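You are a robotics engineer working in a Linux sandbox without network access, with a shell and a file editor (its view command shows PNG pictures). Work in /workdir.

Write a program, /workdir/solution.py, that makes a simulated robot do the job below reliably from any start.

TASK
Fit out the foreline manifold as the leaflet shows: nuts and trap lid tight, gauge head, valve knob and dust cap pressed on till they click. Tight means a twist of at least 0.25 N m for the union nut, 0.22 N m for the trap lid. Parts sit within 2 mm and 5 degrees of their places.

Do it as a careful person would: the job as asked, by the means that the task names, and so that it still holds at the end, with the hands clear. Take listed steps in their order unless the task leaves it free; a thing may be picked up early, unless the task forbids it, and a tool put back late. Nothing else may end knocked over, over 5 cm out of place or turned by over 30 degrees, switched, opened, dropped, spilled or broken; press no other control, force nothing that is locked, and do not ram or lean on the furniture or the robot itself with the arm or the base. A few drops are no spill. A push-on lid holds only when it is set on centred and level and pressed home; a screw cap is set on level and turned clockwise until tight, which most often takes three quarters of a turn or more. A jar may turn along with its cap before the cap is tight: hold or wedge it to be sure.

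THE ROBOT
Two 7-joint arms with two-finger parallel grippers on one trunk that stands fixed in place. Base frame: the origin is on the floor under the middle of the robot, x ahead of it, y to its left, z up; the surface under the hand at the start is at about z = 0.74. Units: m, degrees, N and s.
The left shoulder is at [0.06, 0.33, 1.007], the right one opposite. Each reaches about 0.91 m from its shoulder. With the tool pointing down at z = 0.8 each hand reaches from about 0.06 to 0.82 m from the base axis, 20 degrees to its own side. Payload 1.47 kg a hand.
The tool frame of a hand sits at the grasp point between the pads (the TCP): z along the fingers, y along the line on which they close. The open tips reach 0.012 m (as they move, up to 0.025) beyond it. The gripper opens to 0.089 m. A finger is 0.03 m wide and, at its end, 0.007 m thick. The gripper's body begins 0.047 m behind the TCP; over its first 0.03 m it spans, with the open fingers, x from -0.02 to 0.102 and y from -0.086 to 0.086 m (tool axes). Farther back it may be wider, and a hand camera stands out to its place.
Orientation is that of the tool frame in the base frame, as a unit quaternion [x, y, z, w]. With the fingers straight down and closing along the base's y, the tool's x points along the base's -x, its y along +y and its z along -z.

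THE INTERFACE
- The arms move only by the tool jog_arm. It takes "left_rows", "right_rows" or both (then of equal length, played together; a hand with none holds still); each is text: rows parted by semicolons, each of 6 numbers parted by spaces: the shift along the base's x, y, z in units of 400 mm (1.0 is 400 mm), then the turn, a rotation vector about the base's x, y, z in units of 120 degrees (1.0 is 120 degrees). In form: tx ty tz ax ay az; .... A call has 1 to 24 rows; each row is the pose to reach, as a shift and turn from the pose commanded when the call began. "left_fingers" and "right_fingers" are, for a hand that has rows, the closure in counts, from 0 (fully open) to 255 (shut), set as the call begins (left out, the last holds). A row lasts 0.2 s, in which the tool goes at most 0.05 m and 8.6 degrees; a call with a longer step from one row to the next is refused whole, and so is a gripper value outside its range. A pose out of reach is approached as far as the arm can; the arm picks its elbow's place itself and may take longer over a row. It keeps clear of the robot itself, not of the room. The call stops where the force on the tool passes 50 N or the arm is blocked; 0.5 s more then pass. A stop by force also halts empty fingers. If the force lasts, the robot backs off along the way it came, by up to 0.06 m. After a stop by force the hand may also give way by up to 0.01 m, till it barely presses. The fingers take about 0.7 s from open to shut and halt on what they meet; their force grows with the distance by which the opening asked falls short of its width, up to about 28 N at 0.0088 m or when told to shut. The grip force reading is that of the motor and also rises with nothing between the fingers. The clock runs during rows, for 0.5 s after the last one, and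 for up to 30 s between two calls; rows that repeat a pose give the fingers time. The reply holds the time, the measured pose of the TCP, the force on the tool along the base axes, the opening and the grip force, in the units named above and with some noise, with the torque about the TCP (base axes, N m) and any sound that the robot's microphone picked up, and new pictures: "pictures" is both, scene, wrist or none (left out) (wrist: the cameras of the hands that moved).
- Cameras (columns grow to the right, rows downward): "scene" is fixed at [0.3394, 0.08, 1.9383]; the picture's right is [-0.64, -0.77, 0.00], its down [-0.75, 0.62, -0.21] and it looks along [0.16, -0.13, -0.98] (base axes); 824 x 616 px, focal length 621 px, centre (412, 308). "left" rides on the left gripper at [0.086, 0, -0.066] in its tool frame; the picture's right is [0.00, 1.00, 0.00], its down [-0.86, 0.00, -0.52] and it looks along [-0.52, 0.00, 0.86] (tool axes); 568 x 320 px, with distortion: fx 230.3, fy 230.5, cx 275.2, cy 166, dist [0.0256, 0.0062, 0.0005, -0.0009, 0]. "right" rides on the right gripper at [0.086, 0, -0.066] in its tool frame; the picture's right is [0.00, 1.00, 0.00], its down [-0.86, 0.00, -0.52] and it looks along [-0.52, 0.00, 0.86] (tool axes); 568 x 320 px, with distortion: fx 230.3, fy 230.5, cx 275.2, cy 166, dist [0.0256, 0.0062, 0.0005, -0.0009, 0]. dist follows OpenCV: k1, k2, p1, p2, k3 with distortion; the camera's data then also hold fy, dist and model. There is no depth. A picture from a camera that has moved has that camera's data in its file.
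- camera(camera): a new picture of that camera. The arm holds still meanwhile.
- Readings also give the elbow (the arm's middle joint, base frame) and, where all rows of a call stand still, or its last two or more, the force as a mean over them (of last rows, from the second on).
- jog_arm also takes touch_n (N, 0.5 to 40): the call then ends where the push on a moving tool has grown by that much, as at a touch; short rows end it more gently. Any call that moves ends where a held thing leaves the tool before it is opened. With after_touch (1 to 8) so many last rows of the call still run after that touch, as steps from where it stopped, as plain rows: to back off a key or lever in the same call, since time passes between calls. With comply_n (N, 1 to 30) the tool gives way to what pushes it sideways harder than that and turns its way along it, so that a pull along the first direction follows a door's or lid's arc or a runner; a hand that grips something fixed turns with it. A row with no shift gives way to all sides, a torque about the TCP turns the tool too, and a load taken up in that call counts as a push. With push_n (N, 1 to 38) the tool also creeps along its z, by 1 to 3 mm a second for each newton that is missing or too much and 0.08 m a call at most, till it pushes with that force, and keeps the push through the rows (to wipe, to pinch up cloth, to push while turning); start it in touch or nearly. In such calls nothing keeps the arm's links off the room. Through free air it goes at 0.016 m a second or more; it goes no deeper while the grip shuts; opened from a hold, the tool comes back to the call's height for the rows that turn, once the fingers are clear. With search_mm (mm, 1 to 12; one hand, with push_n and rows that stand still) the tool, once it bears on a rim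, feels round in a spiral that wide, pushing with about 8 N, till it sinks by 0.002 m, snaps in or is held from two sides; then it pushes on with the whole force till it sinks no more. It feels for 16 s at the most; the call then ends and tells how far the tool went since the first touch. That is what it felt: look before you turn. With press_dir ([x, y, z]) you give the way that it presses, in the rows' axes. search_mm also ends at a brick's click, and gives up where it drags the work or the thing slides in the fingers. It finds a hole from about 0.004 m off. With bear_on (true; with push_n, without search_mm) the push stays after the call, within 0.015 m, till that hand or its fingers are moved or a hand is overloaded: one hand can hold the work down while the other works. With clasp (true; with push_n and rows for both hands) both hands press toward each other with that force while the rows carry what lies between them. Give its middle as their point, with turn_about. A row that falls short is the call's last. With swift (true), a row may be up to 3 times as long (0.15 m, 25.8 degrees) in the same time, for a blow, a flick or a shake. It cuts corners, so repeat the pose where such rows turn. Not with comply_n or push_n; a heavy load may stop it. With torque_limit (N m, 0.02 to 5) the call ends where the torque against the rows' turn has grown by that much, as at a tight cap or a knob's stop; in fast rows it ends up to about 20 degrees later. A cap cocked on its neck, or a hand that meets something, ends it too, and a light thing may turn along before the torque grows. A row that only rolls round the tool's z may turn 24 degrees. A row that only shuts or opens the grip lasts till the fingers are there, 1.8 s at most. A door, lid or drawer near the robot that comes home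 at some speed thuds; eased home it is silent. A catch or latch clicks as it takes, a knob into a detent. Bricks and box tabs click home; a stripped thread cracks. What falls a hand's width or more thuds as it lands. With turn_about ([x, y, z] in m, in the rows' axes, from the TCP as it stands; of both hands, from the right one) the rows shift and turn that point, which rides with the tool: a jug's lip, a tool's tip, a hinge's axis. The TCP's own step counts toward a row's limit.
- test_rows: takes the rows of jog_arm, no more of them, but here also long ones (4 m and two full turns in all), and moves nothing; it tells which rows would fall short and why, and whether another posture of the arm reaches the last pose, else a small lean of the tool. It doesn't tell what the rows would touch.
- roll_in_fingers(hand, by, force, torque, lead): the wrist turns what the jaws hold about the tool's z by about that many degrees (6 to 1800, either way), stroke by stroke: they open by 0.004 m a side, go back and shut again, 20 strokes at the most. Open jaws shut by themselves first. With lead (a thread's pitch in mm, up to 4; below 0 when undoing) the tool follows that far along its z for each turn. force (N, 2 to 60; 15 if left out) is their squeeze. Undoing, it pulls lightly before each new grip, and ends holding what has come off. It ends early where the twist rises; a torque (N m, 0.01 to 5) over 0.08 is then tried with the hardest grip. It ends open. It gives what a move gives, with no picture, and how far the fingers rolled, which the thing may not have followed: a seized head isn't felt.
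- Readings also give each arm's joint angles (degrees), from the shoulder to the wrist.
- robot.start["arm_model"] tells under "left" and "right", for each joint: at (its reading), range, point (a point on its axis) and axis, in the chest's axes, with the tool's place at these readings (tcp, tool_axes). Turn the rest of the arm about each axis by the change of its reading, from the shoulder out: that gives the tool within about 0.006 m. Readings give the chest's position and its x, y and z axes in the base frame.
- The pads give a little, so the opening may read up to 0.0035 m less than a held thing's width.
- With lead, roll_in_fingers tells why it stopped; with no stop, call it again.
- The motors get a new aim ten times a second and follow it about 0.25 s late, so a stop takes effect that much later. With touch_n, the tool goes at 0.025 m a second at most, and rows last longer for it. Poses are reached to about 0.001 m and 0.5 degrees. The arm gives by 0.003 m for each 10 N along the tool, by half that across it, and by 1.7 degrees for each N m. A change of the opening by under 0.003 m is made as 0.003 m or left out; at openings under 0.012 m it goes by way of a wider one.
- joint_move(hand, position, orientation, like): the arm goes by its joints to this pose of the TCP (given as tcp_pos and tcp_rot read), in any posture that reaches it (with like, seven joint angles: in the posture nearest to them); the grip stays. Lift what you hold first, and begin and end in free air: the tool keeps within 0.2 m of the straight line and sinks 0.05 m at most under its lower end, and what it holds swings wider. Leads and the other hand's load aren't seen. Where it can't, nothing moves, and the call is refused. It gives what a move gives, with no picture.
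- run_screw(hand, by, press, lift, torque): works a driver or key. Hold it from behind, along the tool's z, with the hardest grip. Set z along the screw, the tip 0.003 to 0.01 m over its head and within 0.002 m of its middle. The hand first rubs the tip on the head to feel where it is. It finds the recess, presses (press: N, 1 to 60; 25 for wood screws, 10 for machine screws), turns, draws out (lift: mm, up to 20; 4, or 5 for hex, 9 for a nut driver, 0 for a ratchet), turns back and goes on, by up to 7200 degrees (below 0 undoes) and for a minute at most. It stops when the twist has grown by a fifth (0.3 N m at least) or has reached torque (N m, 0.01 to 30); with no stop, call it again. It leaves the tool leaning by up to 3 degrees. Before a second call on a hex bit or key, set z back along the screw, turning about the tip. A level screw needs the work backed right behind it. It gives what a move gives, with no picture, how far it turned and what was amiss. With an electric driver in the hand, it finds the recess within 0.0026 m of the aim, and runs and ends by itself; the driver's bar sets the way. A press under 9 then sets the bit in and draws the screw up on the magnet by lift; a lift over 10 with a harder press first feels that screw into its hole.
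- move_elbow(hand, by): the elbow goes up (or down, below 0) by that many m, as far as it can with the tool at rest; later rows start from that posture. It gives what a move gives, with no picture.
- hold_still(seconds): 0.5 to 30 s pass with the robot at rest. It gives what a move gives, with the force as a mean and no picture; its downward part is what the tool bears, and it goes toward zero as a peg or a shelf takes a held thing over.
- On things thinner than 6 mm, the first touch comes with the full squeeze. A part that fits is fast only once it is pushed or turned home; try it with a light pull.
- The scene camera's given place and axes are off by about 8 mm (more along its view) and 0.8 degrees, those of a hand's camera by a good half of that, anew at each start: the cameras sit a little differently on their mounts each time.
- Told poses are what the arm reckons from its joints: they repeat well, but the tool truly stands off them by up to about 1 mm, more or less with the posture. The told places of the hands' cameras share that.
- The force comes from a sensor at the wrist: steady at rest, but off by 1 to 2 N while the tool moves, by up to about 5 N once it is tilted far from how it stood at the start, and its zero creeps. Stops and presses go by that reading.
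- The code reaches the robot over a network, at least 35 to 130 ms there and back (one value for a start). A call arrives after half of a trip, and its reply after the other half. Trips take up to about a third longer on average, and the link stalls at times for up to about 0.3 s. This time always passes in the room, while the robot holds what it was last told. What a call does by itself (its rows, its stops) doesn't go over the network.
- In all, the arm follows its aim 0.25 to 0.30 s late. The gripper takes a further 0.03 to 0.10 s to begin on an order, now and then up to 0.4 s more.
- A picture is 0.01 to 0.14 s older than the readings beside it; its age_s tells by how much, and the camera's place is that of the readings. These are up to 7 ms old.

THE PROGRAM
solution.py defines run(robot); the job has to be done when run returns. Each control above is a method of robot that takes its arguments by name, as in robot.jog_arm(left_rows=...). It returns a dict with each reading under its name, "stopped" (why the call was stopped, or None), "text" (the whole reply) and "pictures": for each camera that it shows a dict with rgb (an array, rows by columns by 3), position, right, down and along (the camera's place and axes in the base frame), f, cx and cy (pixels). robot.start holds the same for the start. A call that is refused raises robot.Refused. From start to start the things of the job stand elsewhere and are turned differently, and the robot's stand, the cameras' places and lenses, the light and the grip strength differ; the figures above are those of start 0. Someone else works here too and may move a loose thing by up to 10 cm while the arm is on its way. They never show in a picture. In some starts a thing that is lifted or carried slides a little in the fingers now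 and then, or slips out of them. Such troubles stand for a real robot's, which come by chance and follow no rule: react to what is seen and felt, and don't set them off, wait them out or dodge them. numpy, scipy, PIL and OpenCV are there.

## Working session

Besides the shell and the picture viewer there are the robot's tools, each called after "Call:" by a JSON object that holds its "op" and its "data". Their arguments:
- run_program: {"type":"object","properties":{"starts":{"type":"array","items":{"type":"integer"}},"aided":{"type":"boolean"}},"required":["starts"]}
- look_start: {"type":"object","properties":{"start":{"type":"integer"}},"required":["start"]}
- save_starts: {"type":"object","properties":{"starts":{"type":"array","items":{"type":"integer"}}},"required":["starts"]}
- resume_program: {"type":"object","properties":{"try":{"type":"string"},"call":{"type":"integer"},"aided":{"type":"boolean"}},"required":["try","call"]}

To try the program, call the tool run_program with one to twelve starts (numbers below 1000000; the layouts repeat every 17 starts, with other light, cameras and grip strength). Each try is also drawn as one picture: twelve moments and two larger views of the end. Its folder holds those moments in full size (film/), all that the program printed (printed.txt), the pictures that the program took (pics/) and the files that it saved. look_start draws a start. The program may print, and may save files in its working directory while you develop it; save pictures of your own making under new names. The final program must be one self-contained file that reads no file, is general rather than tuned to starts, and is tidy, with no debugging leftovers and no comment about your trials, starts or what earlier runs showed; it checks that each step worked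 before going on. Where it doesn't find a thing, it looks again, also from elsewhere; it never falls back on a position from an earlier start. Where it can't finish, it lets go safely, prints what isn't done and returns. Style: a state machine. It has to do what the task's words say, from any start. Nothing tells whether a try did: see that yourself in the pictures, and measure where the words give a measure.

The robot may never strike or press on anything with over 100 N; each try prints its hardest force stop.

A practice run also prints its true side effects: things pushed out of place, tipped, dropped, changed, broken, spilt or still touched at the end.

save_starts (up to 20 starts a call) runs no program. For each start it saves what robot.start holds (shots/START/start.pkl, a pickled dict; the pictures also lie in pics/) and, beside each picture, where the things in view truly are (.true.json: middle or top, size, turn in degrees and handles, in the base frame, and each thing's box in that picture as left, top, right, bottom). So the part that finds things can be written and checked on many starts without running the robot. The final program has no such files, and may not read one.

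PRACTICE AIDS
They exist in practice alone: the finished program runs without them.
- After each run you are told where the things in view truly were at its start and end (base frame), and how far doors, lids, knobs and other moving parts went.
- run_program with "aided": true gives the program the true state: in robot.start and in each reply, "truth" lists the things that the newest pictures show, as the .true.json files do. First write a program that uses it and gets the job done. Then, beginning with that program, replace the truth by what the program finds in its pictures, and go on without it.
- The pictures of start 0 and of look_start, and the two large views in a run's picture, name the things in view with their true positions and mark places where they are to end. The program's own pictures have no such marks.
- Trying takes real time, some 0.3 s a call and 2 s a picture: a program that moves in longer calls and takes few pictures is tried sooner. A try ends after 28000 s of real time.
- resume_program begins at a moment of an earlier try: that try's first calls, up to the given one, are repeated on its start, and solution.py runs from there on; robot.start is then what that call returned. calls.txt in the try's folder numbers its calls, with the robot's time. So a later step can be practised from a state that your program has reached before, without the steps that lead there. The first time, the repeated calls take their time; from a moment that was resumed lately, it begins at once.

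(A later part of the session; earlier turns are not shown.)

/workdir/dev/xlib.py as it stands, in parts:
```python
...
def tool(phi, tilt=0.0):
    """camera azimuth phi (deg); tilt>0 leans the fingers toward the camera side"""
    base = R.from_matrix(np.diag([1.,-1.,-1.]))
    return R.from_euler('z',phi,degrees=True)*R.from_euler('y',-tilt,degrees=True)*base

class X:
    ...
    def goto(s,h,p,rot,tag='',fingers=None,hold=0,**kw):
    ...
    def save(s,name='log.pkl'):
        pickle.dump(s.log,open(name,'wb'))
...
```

```bash
cd /workdir; cat dev/xlib.py dev/e4.py dev/pp.py dev/lm.py dev/mont.py dev/t1.py; cat dev/geo.py dev/rect.py
```

```text
import numpy as np, pickle
from scipy.spatial.transform import Rotation as R

def tool(phi, tilt=0.0):
    """camera azimuth phi (deg); tilt>0 leans the fingers toward the camera side"""
    base = R.from_matrix(np.diag([1.,-1.,-1.]))
    return R.from_euler('z',phi,degrees=True)*R.from_euler('y',-tilt,degrees=True)*base

class X:
    def __init__(s, robot):
        s.robot=robot; s.r=robot.start; s.log=[]
    def pose(s,h):
        return np.array(s.r[h+'_tcp_pos']), R.from_quat(s.r[h+'_tcp_rot'])
    def note(s,r,h,tag=''):
        if h+'_tcp_pos' in r: s.r=r
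        extra=[l for l in r['text'].split('\n') if not l.startswith(('left_','right_','chest','t:','left joints','right joints'))]
        q=s.r
        print(tag,'t',q['t'],q[h+'_tcp_pos'],q[h+'_tcp_rot'],'F',q[h+'_wrist_force'],'T',q[h+'_wrist_torque'],'w',q[h+'_grip_width'],q[h+'_grasp_force'],'J',q[h+'_joint angles'],r['stopped'],extra)
        if r.get('pictures'):
            s.log.append((tag,{k:v for k,v in q.items() if k not in('pictures','text','truth')},r['pictures'],r.get('truth')))
        return r
    def rows(s,d,rv,n):
        return '; '.join(' '.join('%.6f'%v for v in list(np.array(d)*(i+1)/n/0.4)+list(np.degrees(rv)*(i+1)/n/120)) for i in range(n))
    def goto(s,h,p,rot,tag='',fingers=None,hold=0,**kw):
        while True:
            p0,r0=s.pose(h)
            d=np.array(p)-p0; rv=(rot*r0.inv()).as_rotvec()
            n=int(max(np.linalg.norm(d)/0.04,np.degrees(np.linalg.norm(rv))/8,1))+1
            if n<=24-hold: break
            f=20/n
            s.note(s.robot.jog_arm(**{h+'_rows':s.rows(d*f,rv*f,20)}),h,'  via')
        if fingers is not None: kw[h+'_fingers']=fingers
        rows=s.rows(d,rv,n); rows+=('; '+rows.split('; ')[-1])*hold
        return s.note(s.robot.jog_arm(**{h+'_rows':rows},**kw),h,tag)
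    def rel(s,h,d,rv=(0,0,0),n=2,tag='',fingers=None,**kw):
        if fingers is not None: kw[h+'_fingers']=fingers
        return s.note(s.robot.jog_arm(**{h+'_rows':s.rows(d,np.radians(rv),n)},**kw),h,tag)
    def cam(s,h,tag=''):
        return s.note(s.robot.camera(camera=h),h if h!='scene' else 'right',tag)
    def save(s,name='log.pkl'):
        pickle.dump(s.log,open(name,'wb'))
def tip(w): return 0.012+np.sqrt(0.055**2-(0.035465-(0.0889-w)/2)**2)-0.042039
def cnt(w): return int(np.clip(round((0.0887-w)/0.000349),0,255))
TH={'ring':(0.248,-0.272),'tube':(0.363,-0.396),'valve':(0.346,-0.205),'stop':(0.513,-0.146),'nozzle':(0.52,-0.349),'cart':(0.321,0.121),'lring':(0.245,0.166),'nut':(0.286,0.032),'head':(0.303,-0.059),'knob':(0.338,-0.296),'cap':(0.2327,-0.1596),'lid':(0.4527,-0.4615)}
# width, height of finger tips
GR={'ring':(0.035,0.002),'lring':(0.049,0.002),'tube':(0.024,0.018),'valve':(0.0235,0.015),'stop':(0.019,0.012),'nozzle':(0.024,0.012),'cart':(0.012,0.031),'nut':(0.052,0.006),'head':(0.04,0.012),'knob':(0.034,0.003),'cap':(0.0206,0.006),'lid':(0.034,0.027)}
PORT={'trap':(0.4252,0.0296),'gauge':(0.425,-0.0504),'vent':(0.4248,-0.1304),'spare':(0.4246,-0.2103),'pump':(0.4244,-0.2904)}
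def run(robot):
    x=X(robot); h='right'
    def pos(): return np.array(x.r[h+'_tcp_pos'])
    def fetch(k,p=None):
        p=p or TH[k]; w,zt=GR[k]; z=0.7403+zt+tip(w)
        x.goto(h,[p[0],p[1],0.92],tool(90),fingers=cnt(w+0.016))
        x.goto(h,[p[0],p[1],z+0.05],tool(130))
        x.goto(h,[p[0],p[1],z+0.006],tool(130))
        x.goto(h,[p[0],p[1],z],tool(130))
        x.rel(h,[0,0,0],n=1,fingers=255); x.rel(h,[0,0,0],n=1,fingers=cnt(w+0.008))
        x.goto(h,[p[0],p[1],z],tool(90))
        x.rel(h,[0,0,0],n=1,tag=k+'_grip',fingers=255,pictures='wrist')
        g=pos(); off=np.array([0,p[1]-g[1],0.7403-g[2]])
        x.goto(h,[p[0],p[1],0.93],tool(90))
        return off
    def lower(k,off,port,zb,err=(0,0),touch=5):
        t=np.r_[np.array(PORT[port])+err,zb]-off
        x.goto(h,[t[0],t[1],0.93],tool(90))
        x.goto(h,t+[0,0,0.06],tool(90),k+'_look',hold=1,pictures='wrist')
        x.goto(h,t+[0,0,0.03],tool(90))
        d=t+[0,0,0.02]-pos(); x.rel(h,d,n=2)
        x.rel(h,[0,0,-0.03],n=15,tag=k+'_touch',touch_n=touch,pictures='wrist')
        print('   ',k,'bottom at',pos()+off,'target',PORT[port])
    def push(k,off,f,n=8,**kw):
        x.rel(h,[0,0,0],n=n,tag=k+'_push%d'%f,push_n=f,**kw); print('   ',k,'bottom at',pos()+off)
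    def leave(k):
        w=GR[k][0]
        x.rel(h,[0,0,0],n=1,fingers=cnt(w+0.012)); p=pos()
        x.goto(h,p+[0,0,0.05],tool(90),k+'_done',hold=1,pictures='wrist'); x.goto(h,[p[0],p[1],0.93],tool(90))
    def roll(k,off,**kw):
        x.note(robot.roll_in_fingers(hand=h,**kw),h,k+'_roll'); print('   ',k,'bottom at',pos()+off)
    def own(k,off,deg,**kw):
        x.rel(h,[0,0,0],rv=(0,0,-deg),n=max(2,int(abs(deg)/10)),tag=k+'_turn',**kw); print('   ',k,'bottom at',pos()+off)
    def spin(deg,**kw):
        return x.rel(h,[0,0,0],rv=(0,0,-deg),n=max(1,int(abs(deg)/20)+1),**kw)
    def j7(): return x.r[h+'_joint angles'][6]
    def to_j7(v): spin(v-j7())
    o=np.array([0,0,-0.0281])
    x.rel(h,[0,0,0],n=1,tag='start',fingers=cnt(0.064))
    to_j7(-140); x.goto(h,[0.4249,-0.1303,0.8105],x.pose(h)[1]); x.rel(h,[0,0,0],n=1,fingers=255,tag='regrip')
    tight=False
    for s in range(3):
        for i in range(4):
            r=x.rel(h,[0,0,-0.0022*70/360],rv=(0,0,-70),n=7,tag='turn j7=%.0f'%j7(),torque_limit=0.2)
            if r['stopped']: tight=True; break
        if tight: break
        x.rel(h,[0,0,0],n=1,fingers=cnt(0.064)); to_j7(-140); x.rel(h,[0,0,0],n=1,fingers=255,tag='regrip')
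    for i in range(8):
        r=x.rel(h,[0,0,0],rv=(0,0,-3),n=2,tag='nudge j7=%.1f'%j7())
        if abs(r[h+'_wrist_torque'][2])>0.42: break
    x.note(robot.hold_still(seconds=1),h,'hold j7=%.1f'%j7())
    x.rel(h,[0,0,0],n=1,fingers=cnt(0.064),tag='open')
    x.note(robot.roll_in_fingers(hand=h,by=90,lead=2.2,torque=0.35),h,'roll')
    x.rel(h,[0,0,0.07],n=3); to_j7(-60); leave('nut')
    o=fetch('knob'); lower('knob',o,'vent',0.832); push('knob',o,10,n=4); leave('knob')
    x.goto(h,[0.4249,-0.1303,0.848+0.0243+0.004],tool(90),fingers=cnt(0.004),hold=2)
    x.rel(h,[0,0,-0.008],n=6,tag='ptouch',touch_n=4)
    for f in (15,22,30,37): x.rel(h,[0,0,0],n=4,tag='press%d'%f,push_n=f)
    x.rel(h,[0,0,0.04],n=3,tag='knob_done',pictures='wrist'); x.goto(h,list(pos()[:2])+[0.93],tool(90))
    PORT['trap']=(0.4252,0.0292)
    o=fetch('cart'); lower('cart',o,'trap',0.793); x.rel(h,[0,0,-0.012],n=8,tag='cart_touch2',touch_n=3); print(pos()+o); GR['cart']=(0.006,0); leave('cart')
    o=fetch('lring'); lower('lring',o,'trap',0.806); leave('lring')
    o=fetch('lid'); lower('lid',o,'trap',0.803); push('lid',o,5)
    roll('lid',o,by=1700,lead=2.2,torque=0.32); x.goto(h,pos()+[0,0,0.05],x.pose(h)[1]); to_j7(-60); leave('lid')
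    x.save()
import sys,re
for l in open(sys.argv[1]):
    if l.startswith(' t ') or l.startswith('  via'): continue
    l=re.sub(r' J \[.*?\]','',l); l=re.sub(r'\] \[[-0-9., ]*\] F','] F',l)
    l=re.sub(r'stopped in (row \d+).*?: (.{25}).*?\[',r'STOP \1 \2 [',l,count=1); l=re.sub(r'["\']stopped in row.*?got["\']','',l)
    print(l.rstrip()[:260].replace(' None',''))
import pickle, sys, numpy as np
from PIL import Image
def mont(ims,cols,out,s=1):
    h,w=ims[0].shape[:2]
    W=np.zeros((h*((len(ims)+cols-1)//cols),w*cols,3),np.uint8)
    for i,c in enumerate(ims): W[(i//cols)*h:(i//cols+1)*h,(i%cols)*w:(i%cols+1)*w]=c
    im=Image.fromarray(W); im.resize((int(im.width*s),int(im.height*s)),Image.LANCZOS).save(out)
if __name__=='__main__':
    L=pickle.load(open(sys.argv[1],'rb')); L=[l for l in L if any(k in l[0] for k in sys.argv[2].split(','))]; print([l[0] for l in L])
    mont([l[2]['right']['rgb'][90:290,200:350][::-1,::-1] for l in L],7,'/tmp/a.png',1.5)
import sys
from PIL import Image
# usage: mont.py out cols scale rot files...
out,cols,scale,rot=sys.argv[1],int(sys.argv[2]),float(sys.argv[3]),int(sys.argv[4])
ims=[Image.open(f).convert('RGB') for f in sys.argv[5:]]
ims=[im.rotate(rot) if rot else im for im in ims]
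ims=[im.resize((int(im.width*scale),int(im.height*scale)),Image.LANCZOS) for im in ims]
w=max(i.width for i in ims);h=max(i.height for i in ims)
W=Image.new('RGB',(w*cols,h*((len(ims)+cols-1)//cols)))
for i,im in enumerate(ims): W.paste(im,((i%cols)*w,(i//cols)*h))
W.save(out)
from lib import *
L=pickle.load(open('../runs/004_start8/log.pkl','rb')); c=np.load('c8.npy')
views=[logview(l,c=c) for l in L]
ports=[Body('port',np.array([0.425-0.0002*i,-0.0504-0.08*i,0.774])) for i in range(4)]
for it in range(3):
    obs=[]
    for v in views[:12]:
        for k,p in enumerate(ports):
            if v.sees(p.base[None]+UP*0.016)[0] and v.inside(v.project(p.middle),30):
                b,q=fit_edges(v,p,LEVEL*0.003,0.003)
                if q>0.2: obs.append((v,k,v.project(b.base+UP*0.016),q))
    def res(x):
        for v in views: v.correct(x[:6])
        return np.concatenate([v.project(np.r_[x[6:8]-0.08*k*heading(x[8]),x[9]])-uv for v,k,uv,q in obs])
    x=least_squares(res,np.r_[c,0.425,-0.05,90,0.79],x_scale='jac',loss='soft_l1',f_scale=0.4).x; r=res(x); c=x[:6]
    ports=[Body('port',np.r_[x[6:8]-0.08*k*heading(x[8]),x[9]-0.016]) for k in range(4)]
    print(len(obs),r.std(),c[:3]*1e3,np.degrees(c[3:]),x[6:],np.mean([o[3] for o in obs]))
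np.save('c8b.npy',c)
for v in views[:12]:
    p=Body('trap',np.array([0.4252,0.033,0.774]))
    if v.inside(v.project(p.middle),30):
        b,q=fit_edges(v,p,LEVEL*0.003,0.006); print('trap',b.base,round(q,2))
import numpy as np, cv2, pickle
from scipy.spatial.transform import Rotation as R
from scipy.ndimage import map_coordinates
from scipy.optimize import least_squares
np.set_printoptions(precision=4,suppress=True,linewidth=200)
class V:
    def __init__(s,p,c=None):
        s.p=p; s.rgb=p['rgb']; s.pos0=np.array(p['position'],float); M=np.array([p['right'],p['down'],p['along']],float).T
        u,_,vt=np.linalg.svd(M); s.M0=u@vt
        s.fx=p['f']; s.fy=p.get('fy',p['f']); s.cx=p['cx']; s.cy=p['cy']; s.dist=np.array(p.get('dist',[0]*5),float)
        s.gray=cv2.cvtColor(s.rgb,cv2.COLOR_RGB2GRAY).astype(np.float32)
        s.set(np.zeros(6) if c is None else c)
    def set(s,c):
        s.pos=s.pos0+s.M0@c[:3]; s.M=s.M0@R.from_rotvec(c[3:6]).as_matrix(); s.fs=1+(c[6] if len(c)>6 else 0); s.dc=c[7:9] if len(c)>8 else (0,0); s.dk=c[9] if len(c)>9 else 0
    def proj(s,P):
        q=(np.asarray(P)-s.pos)@s.M; x=q[...,0]/q[...,2]; y=q[...,1]/q[...,2]
        k1,k2,p1,p2,k3=s.dist; k1=k1+s.dk; r2=x*x+y*y; g=1+r2*(k1+r2*(k2+r2*k3))
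        return np.stack([s.fs*s.fx*(x*g+2*p1*x*y+p2*(r2+2*x*x))+s.cx+s.dc[0], s.fs*s.fy*(y*g+p1*(r2+2*y*y)+2*p2*x*y)+s.cy+s.dc[1]],-1)
    def ray(s,uv):
        uv=np.asarray(uv,float); xd=(uv[...,0]-s.cx-s.dc[0])/s.fx/s.fs; yd=(uv[...,1]-s.cy-s.dc[1])/s.fy/s.fs; x,y=xd,yd
        k1,k2,p1,p2,k3=s.dist; k1=k1+s.dk
        for _ in range(12):
            r2=x*x+y*y; g=1+r2*(k1+r2*(k2+r2*k3))
            x,y=(xd-2*p1*x*y-p2*(r2+2*x*x))/g,(yd-p1*(r2+2*y*y)-2*p2*x*y)/g
        return np.stack([x,y,np.ones_like(x)],-1)@s.M.T
    def onz(s,uv,z):
        d=s.ray(uv); return s.pos+d*((z-s.pos[2])/d[...,2])[...,None]
from geo import *
from PIL import Image, ImageDraw
import json
tiles=[]
for s in range(17):
    d=pickle.load(open(f'../shots/{s}/start.pkl','rb')); v=V(d['pictures']['scene'])
    th=json.load(open(f'../shots/{s}/pics/000_scene.true.json'))['things']; yc=round(np.mean([t['centre'][1] for t in th]),1)
    xs=np.arange(1.15,0.15,-0.0033); ys=np.arange(yc+0.75,yc-0.7,-0.0033)
    P=np.stack(np.broadcast_arrays(xs[:,None],ys[None,:],0.74),-1); uv=v.proj(P).astype(np.float32)
    im=Image.fromarray(cv2.remap(v.rgb,uv[...,0],uv[...,1],cv2.INTER_LINEAR)); D=ImageDraw.Draw(im)
    for sy in (0.33,-0.33):
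        cx=(yc+0.75-sy)/0.0033; cy=(1.15-0.06)/0.0033; r=0.715/0.0033; D.ellipse([cx-r,cy-r,cx+r,cy+r],outline=(255,0,255))
    D.text((3,3),'%d yc %.1f'%(s,yc),fill=(255,255,0)); tiles.append(np.array(im)[:303,:439])
h,w=tiles[0].shape[:2]; W=np.zeros((h*5,w*4,3),np.uint8)
for i,t in enumerate(tiles): W[i//4*h:i//4*h+h,i%4*w:i%4*w+w]=t
Image.fromarray(W).save('/tmp/a.png')
```

View /workdir/start0/pics/000_scene.png

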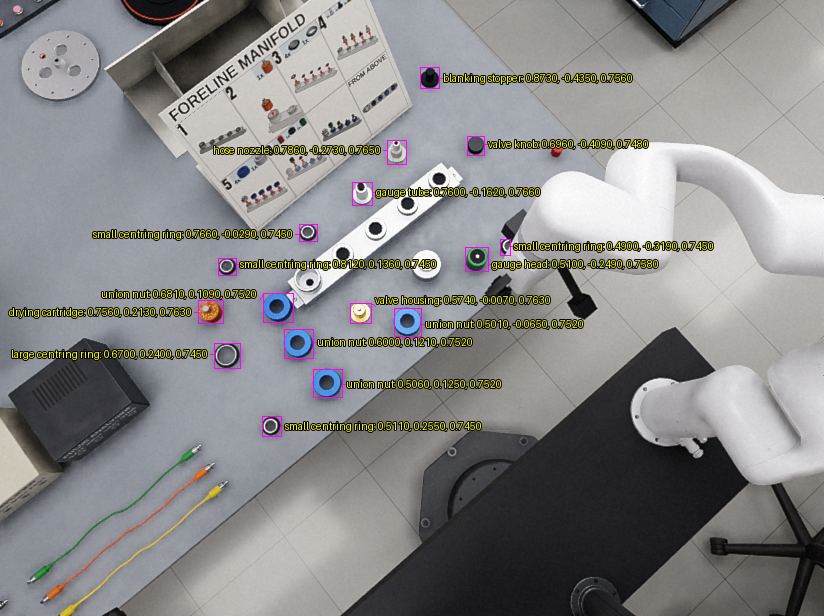

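```bash
cd /workdir/dev; python rect.py; nproc; free -g; python - <<'E'
import pickle
L=pickle.load(open('../runs/004_start8/log.pkl','rb')); print([(i,l[0],list(l[2])) for i,l in enumerate(L)])
d=pickle.load(open('../shots/0/start.pkl','rb')); print(d.keys()); print(d['arm_model']); print({k:v for k,v in d['pictures']['scene'].items() if k!='rgb'})
E
```

```text
2
               total        used        free      shared  buff/cache   available
Mem:               3           0           3           0           0           3
Swap:              0           0           0
[(0, 'cal', ['right']), (1, 'cal', ['right']), (2, 'cal', ['right']), (3, 'cal', ['right']), (4, 'cal', ['right']), (5, 'cal', ['right']), (6, 'cal', ['right']), (7, 'cal', ['right']), (8, 'cal', ['right']), (9, 'cal', ['right']), (10, 'cal', ['right']), (11, 'fing0', ['right']), (12, 'fing40', ['right']), (13, 'fing80', ['right']), (14, 'fing120', ['right']), (15, 'fing160', ['right']), (16, 'fing200', ['right']), (17, 'fing255', ['right']), (18, 'lring_a', ['right']), (19, 'lring_b', ['right']), (20, 'cart_a', ['right']), (21, 'cart_b', ['right']), (22, 'nut_a', ['right']), (23, 'nut_b', ['right']), (24, 'head_a', ['right']), (25, 'head_b', ['right']), (26, 'cap_a', ['right']), (27, 'cap_b', ['right']), (28, 'ring_a', ['right']), (29, 'ring_b', ['right']), (30, 'valve_a', ['right']), (31, 'valve_b', ['right']), (32, 'knob_a', ['right']), (33, 'knob_b', ['right']), (34, 'tube_a', ['right']), (35, 'tube_b', ['right']), (36, 'lid_a', ['right']), (37, 'lid_b', ['right']), (38, 'nozzle_a', ['right']), (39, 'nozzle_b', ['right']), (40, 'stop_a', ['right']), (41, 'stop_b', ['right'])]
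dict_keys(['stopped', 'text', 't', 'left_tcp_pos', 'left_tcp_rot', 'left_wrist_force', 'left_wrist_torque', 'left_grip_width', 'left_grasp_force', 'left_joint angles', 'left_elbow', 'right_tcp_pos', 'right_tcp_rot', 'right_wrist_force', 'right_wrist_torque', 'right_grip_width', 'right_grasp_force', 'right_joint angles', 'right_elbow', 'chest position', 'chest axes', 'pictures', 'arm_model'])
{'left': {'at': [-37.83, -15.33, 3.56, 116.52, 0.96, 78.75, 145.49], 'range': [[-175.0, 175.0], [-116.0, 118.0], [-175.0, 175.0], [-3.0, 181.0], [-175.0, 175.0], [-95.0, 178.0], [-175.0, 175.0]], 'point': [[0.06, 0.33, 0.0], [0.06, 0.33, 0.0], [-0.0012, 0.2825, 0.2826], [0.0407, 0.3109, 0.2964], [0.3305, 0.5091, 0.3058], [0.3305, 0.5091, 0.3058], [0.3931, 0.5523, 0.2089]], 'axis': [[0.0, 0.0, -1.0], [-0.6133, 0.7898, 0.0], [0.2088, 0.1621, -0.9644], [-0.5648, 0.825, 0.0164], [-0.8076, -0.5568, 0.1945], [-0.5676, 0.8233, 0.0], [-0.0005, -0.0004, 1.0]], 'slides': [False, False, False, False, False, False, False], 'tcp': [0.3932, 0.5523, 0.0591], 'tool_axes': [[-1.0, -0.0013, -0.0005], [-0.0013, 1.0, 0.0004], [0.0005, 0.0004, -1.0]]}, 'right': {'at': [79.06, -35.26, -47.18, 125.61, -25.39, 80.79, -138.13], 'range': [[-175.0, 175.0], [-116.0, 118.0], [-175.0, 175.0], [-3.0, 181.0], [-175.0, 175.0], [-95.0, 178.0], [-175.0, 175.0]], 'point': [[0.06, -0.33, 0.0], [0.06, -0.33, 0.0], [0.0279, -0.4961, 0.2392], [0.0712, -0.4748, 0.2598], [0.3533, -0.2662, 0.2754], [0.3533, -0.2662, 0.2754], [0.4101, -0.2152, 0.1787]], 'axis': [[0.0, 0.0, 1.0], [-0.9818, 0.1898, 0.0], [-0.1096, -0.5669, 0.8165], [-0.5536, 0.717, 0.4235], [0.735, 0.6598, -0.1564], [-0.668, 0.7441, -0.0001], [0.0028, 0.0024, -1.0]], 'slides': [False, False, False, False, False, False, False], 'tcp': [0.4105, -0.2149, 0.0289], 'tool_axes':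 [[-1.0, -0.0009, -0.0028], [-0.0009, 1.0, 0.0024], [0.0028, 0.0024, -1.0]]}}
{'position': array([0.3394, 0.08  , 1.9383]), 'right': array([-0.6371, -0.7707,  0.    ]), 'down': array([-0.7541,  0.6234, -0.2065]), 'along': array([ 0.1592, -0.1316, -0.9784]), 'f': 621.2, 'cx': 412.0, 'cy': 308.0, 'age_s': 0.088}
```

View /tmp/a.png

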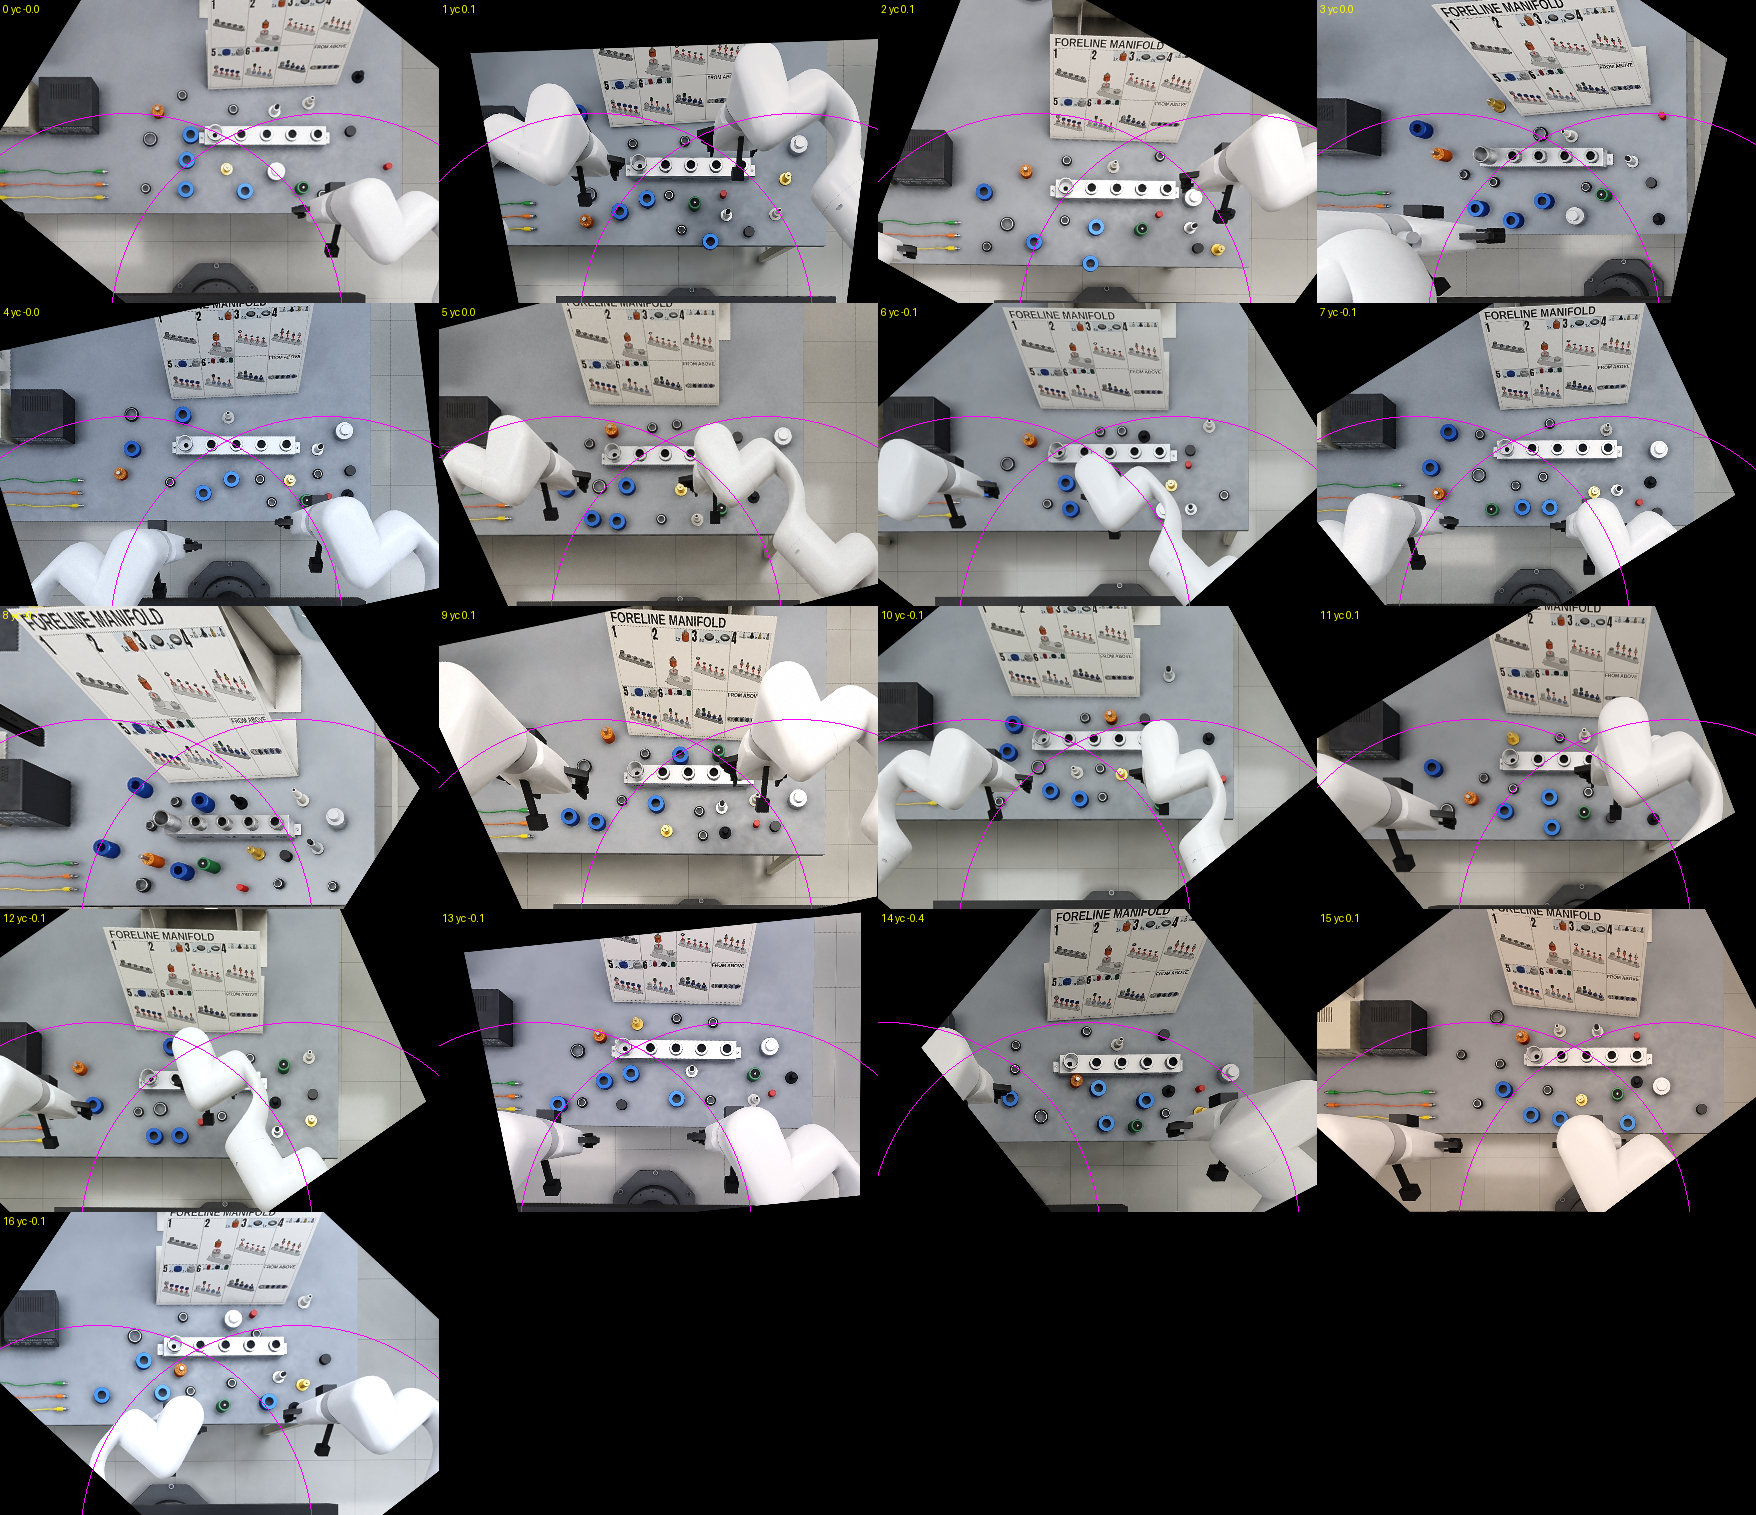

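Call:
{"op": "save_starts", "data": {"starts": [17,18,19,20,21,22,23,24,25,26,27,28,29,30,31,32,33]}}

```text
shots/17: start.pkl, pics/000_scene.true.json, pics/000_right.true.json, pics/000_left.true.json
shots/18: start.pkl, pics/000_scene.true.json, pics/000_right.true.json, pics/000_left.true.json
shots/19: start.pkl, pics/000_scene.true.json, pics/000_right.true.json, pics/000_left.true.json
shots/20: start.pkl, pics/000_scene.true.json, pics/000_right.true.json, pics/000_left.true.json
shots/21: start.pkl, pics/000_scene.true.json, pics/000_right.true.json, pics/000_left.true.json
shots/22: start.pkl, pics/000_scene.true.json, pics/000_right.true.json, pics/000_left.true.json
shots/23: start.pkl, pics/000_scene.true.json, pics/000_right.true.json, pics/000_left.true.json
shots/24: start.pkl, pics/000_scene.true.json, pics/000_right.true.json, pics/000_left.true.json
shots/25: start.pkl, pics/000_scene.true.json, pics/000_right.true.json, pics/000_left.true.json
shots/26: start.pkl, pics/000_scene.true.json, pics/000_right.true.json, pics/000_left.true.json
shots/27: start.pkl, pics/000_scene.true.json, pics/000_right.true.json, pics/000_left.true.json
shots/28: start.pkl, pics/000_scene.true.json, pics/000_right.true.json, pics/000_left.true.json
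shots/29: start.pkl, pics/000_scene.true.json, pics/000_right.true.json, pics/000_left.true.json
shots/30: start.pkl, pics/000_scene.true.json, pics/000_right.true.json, pics/000_left.true.json
shots/31: start.pkl, pics/000_scene.true.json, pics/000_right.true.json, pics/000_left.true.json
shots/32: start.pkl, pics/000_scene.true.json, pics/000_right.true.json, pics/000_left.true.json
shots/33: start.pkl, pics/000_scene.true.json, pics/000_right.true.json, pics/000_left.true.json
```

Call:
{"op": "save_starts", "data": {"starts": [34,35,36,37,38,39,40,41,42,43,44,45,46,47,48,49,50]}}

```text
shots/34: start.pkl, pics/000_scene.true.json, pics/000_right.true.json, pics/000_left.true.json
shots/35: start.pkl, pics/000_scene.true.json, pics/000_right.true.json, pics/000_left.true.json
shots/36: start.pkl, pics/000_scene.true.json, pics/000_right.true.json, pics/000_left.true.json
shots/37: start.pkl, pics/000_scene.true.json, pics/000_right.true.json, pics/000_left.true.json
shots/38: start.pkl, pics/000_scene.true.json, pics/000_right.true.json, pics/000_left.true.json
shots/39: start.pkl, pics/000_scene.true.json, pics/000_right.true.json, pics/000_left.true.json
shots/40: start.pkl, pics/000_scene.true.json, pics/000_right.true.json, pics/000_left.true.json
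shots/41: start.pkl, pics/000_scene.true.json, pics/000_right.true.json, pics/000_left.true.json
shots/42: start.pkl, pics/000_scene.true.json, pics/000_right.true.json, pics/000_left.true.json
shots/43: start.pkl, pics/000_scene.true.json, pics/000_right.true.json, pics/000_left.true.json
shots/44: start.pkl, pics/000_scene.true.json, pics/000_right.true.json, pics/000_left.true.json
shots/45: start.pkl, pics/000_scene.true.json, pics/000_right.true.json, pics/000_left.true.json
shots/46: start.pkl, pics/000_scene.true.json, pics/000_right.true.json, pics/000_left.true.json
shots/47: start.pkl, pics/000_scene.true.json, pics/000_right.true.json, pics/000_left.true.json
shots/48: start.pkl, pics/000_scene.true.json, pics/000_right.true.json, pics/000_left.true.json
shots/49: start.pkl, pics/000_scene.true.json, pics/000_right.true.json, pics/000_left.true.json
shots/50: start.pkl, pics/000_scene.true.json, pics/000_right.true.json, pics/000_left.true.json
```

```bash
cd /workdir
python - <<'E'
import json,pickle,numpy as np
for s in (0,17,34,8,25,42):
    d=pickle.load(open(f'shots/{s}/start.pkl','rb')); th=json.load(open(f'shots/{s}/pics/000_scene.true.json'))['things']
    print(s,d['pictures']['scene']['position'],d['pictures']['scene']['f'],d['right_tcp_pos'],d['left_tcp_pos'],th[0]['centre'],th[5]['centre'],th[5]['name'],d['pictures']['right']['f'],d['chest position'])
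import collections
c=collections.Counter()
for s in range(51):
    for cam in ('scene','left','right'):
        for t in json.load(open(f'shots/{s}/pics/000_{cam}.true.json'))['things']: c[t['name']]+=1
print(c)
E
python dev/mont.py /tmp/a.png 3 1 0 shots/{17,18,19,20,21,22,23,24,25,26,27,28}/pics/000_right.png
```

```text
0 [0.3394 0.08   1.9383] 621.2 [0.4105, -0.215, 1.0358] [0.3932, 0.5521, 1.0661] [0.511, 0.255, 0.745] [0.873, -0.435, 0.756] blanking stopper 230.3 [-0.0001, 0.0, 1.0068]
17 [ 0.3857 -0.2535  1.8408] 570.7 [0.4601, -0.3376, 1.0667] [0.4419, 0.1378, 1.0483] [0.511, 0.255, 0.745] [0.873, -0.435, 0.756] blanking stopper 230.3 [-0.0, -0.0, 1.0071]
34 [0.3733 0.0781 1.8222] 706.1 [0.4016, -0.2288, 1.0665] [0.3719, 0.1223, 1.087] [0.511, 0.255, 0.745] [0.873, -0.435, 0.756] blanking stopper 230.3 [0.0001, 0.0, 1.0071]
8 [ 0.025  -0.7771  1.4397] 685.8 [0.3837, -0.0787, 1.0963] [0.3772, 0.2671, 1.0693] [0.438, 0.141, 0.745] [0.513, -0.146, 0.756] blanking stopper 230.3 [0.0, 0.0001, 1.007]
25 [0.1256 0.1668 1.7707] 610.1 [0.3675, -0.1352, 1.0967] [0.3905, 0.2481, 1.1006] [0.438, 0.141, 0.745] [0.513, -0.146, 0.756] blanking stopper 230.3 [-0.0, 0.0001, 1.0068]
42 [ 0.1466 -0.0069  1.8221] 760.5 [0.3712, -0.1253, 1.0768] [0.5433, 0.3239, 1.0172] [0.438, 0.141, 0.745] [0.513, -0.146, 0.756] blanking stopper 230.3 [-0.0, -0.0002, 1.007]
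Counter({'small centring ring': 612, 'union nut': 612, 'gauge tube': 153, 'valve housing': 153, 'blanking stopper': 153, 'hose nozzle': 153, 'drying cartridge': 153, 'large centring ring': 153, 'gauge head': 153, 'valve knob': 153})
```

View /tmp/a.png

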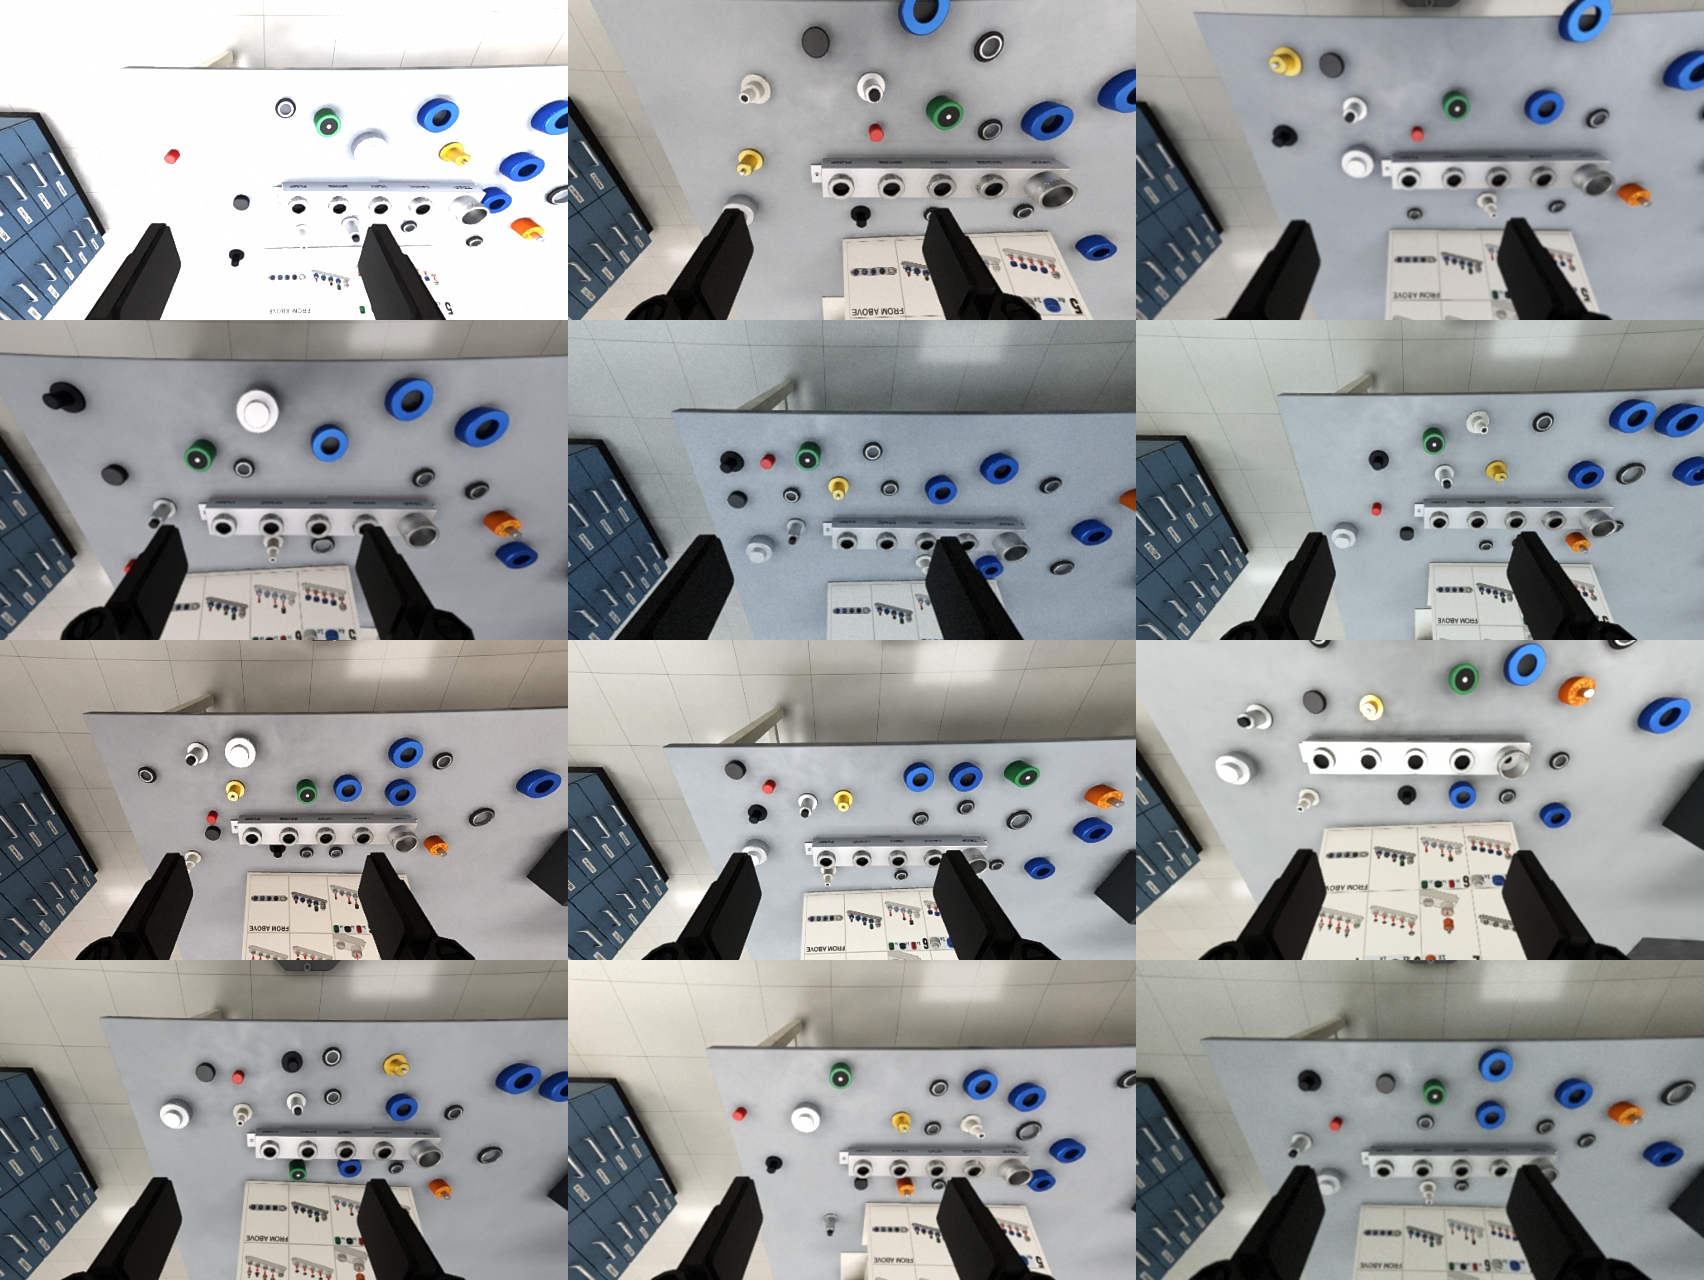

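```bash
cd /workdir; python - <<'E'
import json,pickle,numpy as np
for s in range(51):
    d=pickle.load(open(f'shots/{s}/start.pkl','rb'))
    print(s,' | '.join('%s %3d %.2f'%(c[0],np.median(d['pictures'][c]['rgb']),(d['pictures'][c]['rgb'].min(2)>=250).mean()) for c in ('scene','left','right')), np.round(d['pictures']['scene']['position'],2), end='\n' if s%2 else '   ||  ')
E
cat > dev/e5.py <<'E'
def run(robot):
    x=X(robot)
    for h,s in (('right',-1),('left',1)):
        x.cam(h,h+'_again')
    for h,s in (('right',-1),('left',1)):
        x.goto(h,[0.22,s*0.55,1.08],tool(-s*90 if False else s*135),h+'_park')
    x.cam('scene','scene')
    th=robot.start['truth']; th=th['things'] if isinstance(th,dict) else th
    c=np.mean([t['centre'] for t in th],0); print(c)
    for h,s in (('right',-1),('left',1)):
        for dy,z in ((0.2,1.0),(0.05,0.93)):
            p=np.array([min(c[0]-0.03,0.58),c[1]+s*dy,z]); az=np.degrees(np.arctan2(p[1]-s*0.33,p[0]-0.06))
            if np.hypot(p[1]-s*0.33,p[0]-0.06)>0.66: continue
            x.goto(h,p,tool(s*90),h+'_view',hold=1,pictures='wrist')
        x.goto(h,[0.22,s*0.55,1.08],tool(s*135),h+'_park')
    x.save()
E
cat dev/xlib.py dev/e5.py > solution.py
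```

```text
0 s 154 0.00 | l 148 0.00 | r 148 0.00 [0.34 0.08 1.94]   ||  1 s 141 0.00 | l 137 0.00 | r 157 0.00 [0.13 0.04 1.81]
2 s 163 0.02 | l 135 0.00 | r 169 0.01 [0.19 0.25 1.89]   ||  3 s 151 0.00 | l 139 0.00 | r 154 0.00 [ 0.39 -0.63  1.66]
4 s 152 0.00 | l 131 0.00 | r 151 0.00 [ 0.4  -0.02  1.84]   ||  5 s 150 0.00 | l 136 0.00 | r 135 0.00 [ 0.08 -0.19  2.12]
6 s 148 0.00 | l 148 0.00 | r 173 0.00 [ 0.18 -0.43  2.11]   ||  7 s 147 0.01 | l 148 0.00 | r 147 0.00 [ 0.38 -0.15  1.83]
8 s 179 0.01 | l 176 0.01 | r 189 0.03 [ 0.02 -0.78  1.44]   ||  9 s 176 0.05 | l 165 0.00 | r 176 0.00 [ 0.11 -0.04  1.75]
10 s 150 0.00 | l 159 0.00 | r 153 0.00 [ 0.14 -0.36  2.13]   ||  11 s 144 0.00 | l 143 0.00 | r 174 0.00 [ 0.25 -0.07  1.78]
12 s 159 0.01 | l 148 0.00 | r 165 0.00 [ 0.1  -0.29  2.1 ]   ||  13 s 167 0.04 | l 140 0.00 | r 157 0.00 [ 0.37 -0.16  1.8 ]
14 s 130 0.00 | l 157 0.00 | r 165 0.00 [ 0.31 -0.13  1.75]   ||  15 s 146 0.00 | l 158 0.00 | r 167 0.00 [ 0.35 -0.15  1.82]
16 s 178 0.06 | l 145 0.00 | r 167 0.00 [0.25 0.27 2.11]   ||  17 s 181 0.10 | l 147 0.00 | r 254 0.71 [ 0.39 -0.25  1.84]
18 s 153 0.00 | l 180 0.00 | r 176 0.00 [ 0.   -0.19  2.12]   ||  19 s 142 0.00 | l 143 0.00 | r 166 0.00 [0.06 0.17 1.8 ]
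20 s 156 0.00 | l 136 0.00 | r 152 0.00 [ 0.2  -0.19  2.2 ]   ||  21 s 154 0.03 | l 153 0.00 | r 150 0.00 [ 0.4  -0.02  1.84]
22 s 153 0.04 | l 178 0.00 | r 168 0.00 [ 0.35 -0.02  1.84]   ||  23 s 189 0.13 | l 164 0.00 | r 161 0.00 [ 0.3  -0.29  1.8 ]
24 s 148 0.02 | l 162 0.00 | r 180 0.00 [ 0.33 -0.19  1.81]   ||  25 s 145 0.01 | l 172 0.01 | r 188 0.02 [0.13 0.17 1.77]
26 s 152 0.00 | l 150 0.00 | r 159 0.00 [ 0.16 -0.01  1.77]   ||  27 s 161 0.01 | l 156 0.00 | r 183 0.00 [0.37 0.15 1.81]
28 s 140 0.00 | l 164 0.00 | r 150 0.00 [0.3  0.3  1.77]   ||  29 s 148 0.00 | l 150 0.00 | r 160 0.00 [ 0.18 -0.38  2.09]
30 s 155 0.01 | l 155 0.00 | r 152 0.00 [0.38 0.02 1.79]   ||  31 s 165 0.01 | l 176 0.00 | r 155 0.00 [ 0.34 -0.18  1.77]
32 s 154 0.00 | l 148 0.00 | r 163 0.00 [-0.02  1.35  1.72]   ||  33 s 161 0.02 | l 150 0.00 | r 155 0.00 [ 0.4  -0.1   1.82]
34 s 174 0.08 | l 153 0.00 | r 141 0.00 [0.37 0.08 1.82]   ||  35 s 157 0.02 | l 153 0.00 | r 156 0.00 [ 0.03 -0.18  2.13]
36 s 128 0.00 | l 155 0.00 | r 178 0.00 [ 0.15 -0.04  1.82]   ||  37 s 155 0.00 | l 131 0.00 | r 152 0.00 [ 0.15 -0.18  2.19]
38 s 142 0.00 | l 170 0.00 | r 156 0.00 [0.38 0.1  1.83]   ||  39 s 135 0.00 | l 183 0.00 | r 142 0.00 [ 0.32 -0.24  1.82]
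40 s 140 0.00 | l 172 0.00 | r 181 0.00 [0.33 0.18 1.78]   ||  41 s 165 0.07 | l 125 0.00 | r 158 0.00 [ 0.37 -0.19  1.82]
42 s 133 0.00 | l 153 0.00 | r 142 0.00 [ 0.15 -0.01  1.82]   ||  43 s 157 0.01 | l 161 0.00 | r 179 0.01 [ 0.14 -0.21  2.1 ]
44 s 162 0.01 | l 154 0.00 | r 178 0.00 [ 0.35 -0.39  1.81]   ||  45 s 143 0.00 | l 164 0.00 | r 179 0.00 [ 0.36 -0.21  1.77]
46 s 151 0.00 | l 142 0.00 | r 171 0.00 [ 0.11 -0.63  1.47]   ||  47 s 161 0.02 | l 124 0.00 | r 161 0.00 [ 0.41 -0.27  1.8 ]
48 s 155 0.00 | l 143 0.00 | r 150 0.00 [ 0.32 -0.14  1.76]   ||  49 s 165 0.03 | l 170 0.00 | r 151 0.00 [0.26 0.31 2.13]
50 s 182 0.01 | l 170 0.00 | r 155 0.00 [ 0.33 -0.75  1.45]   ||  
```

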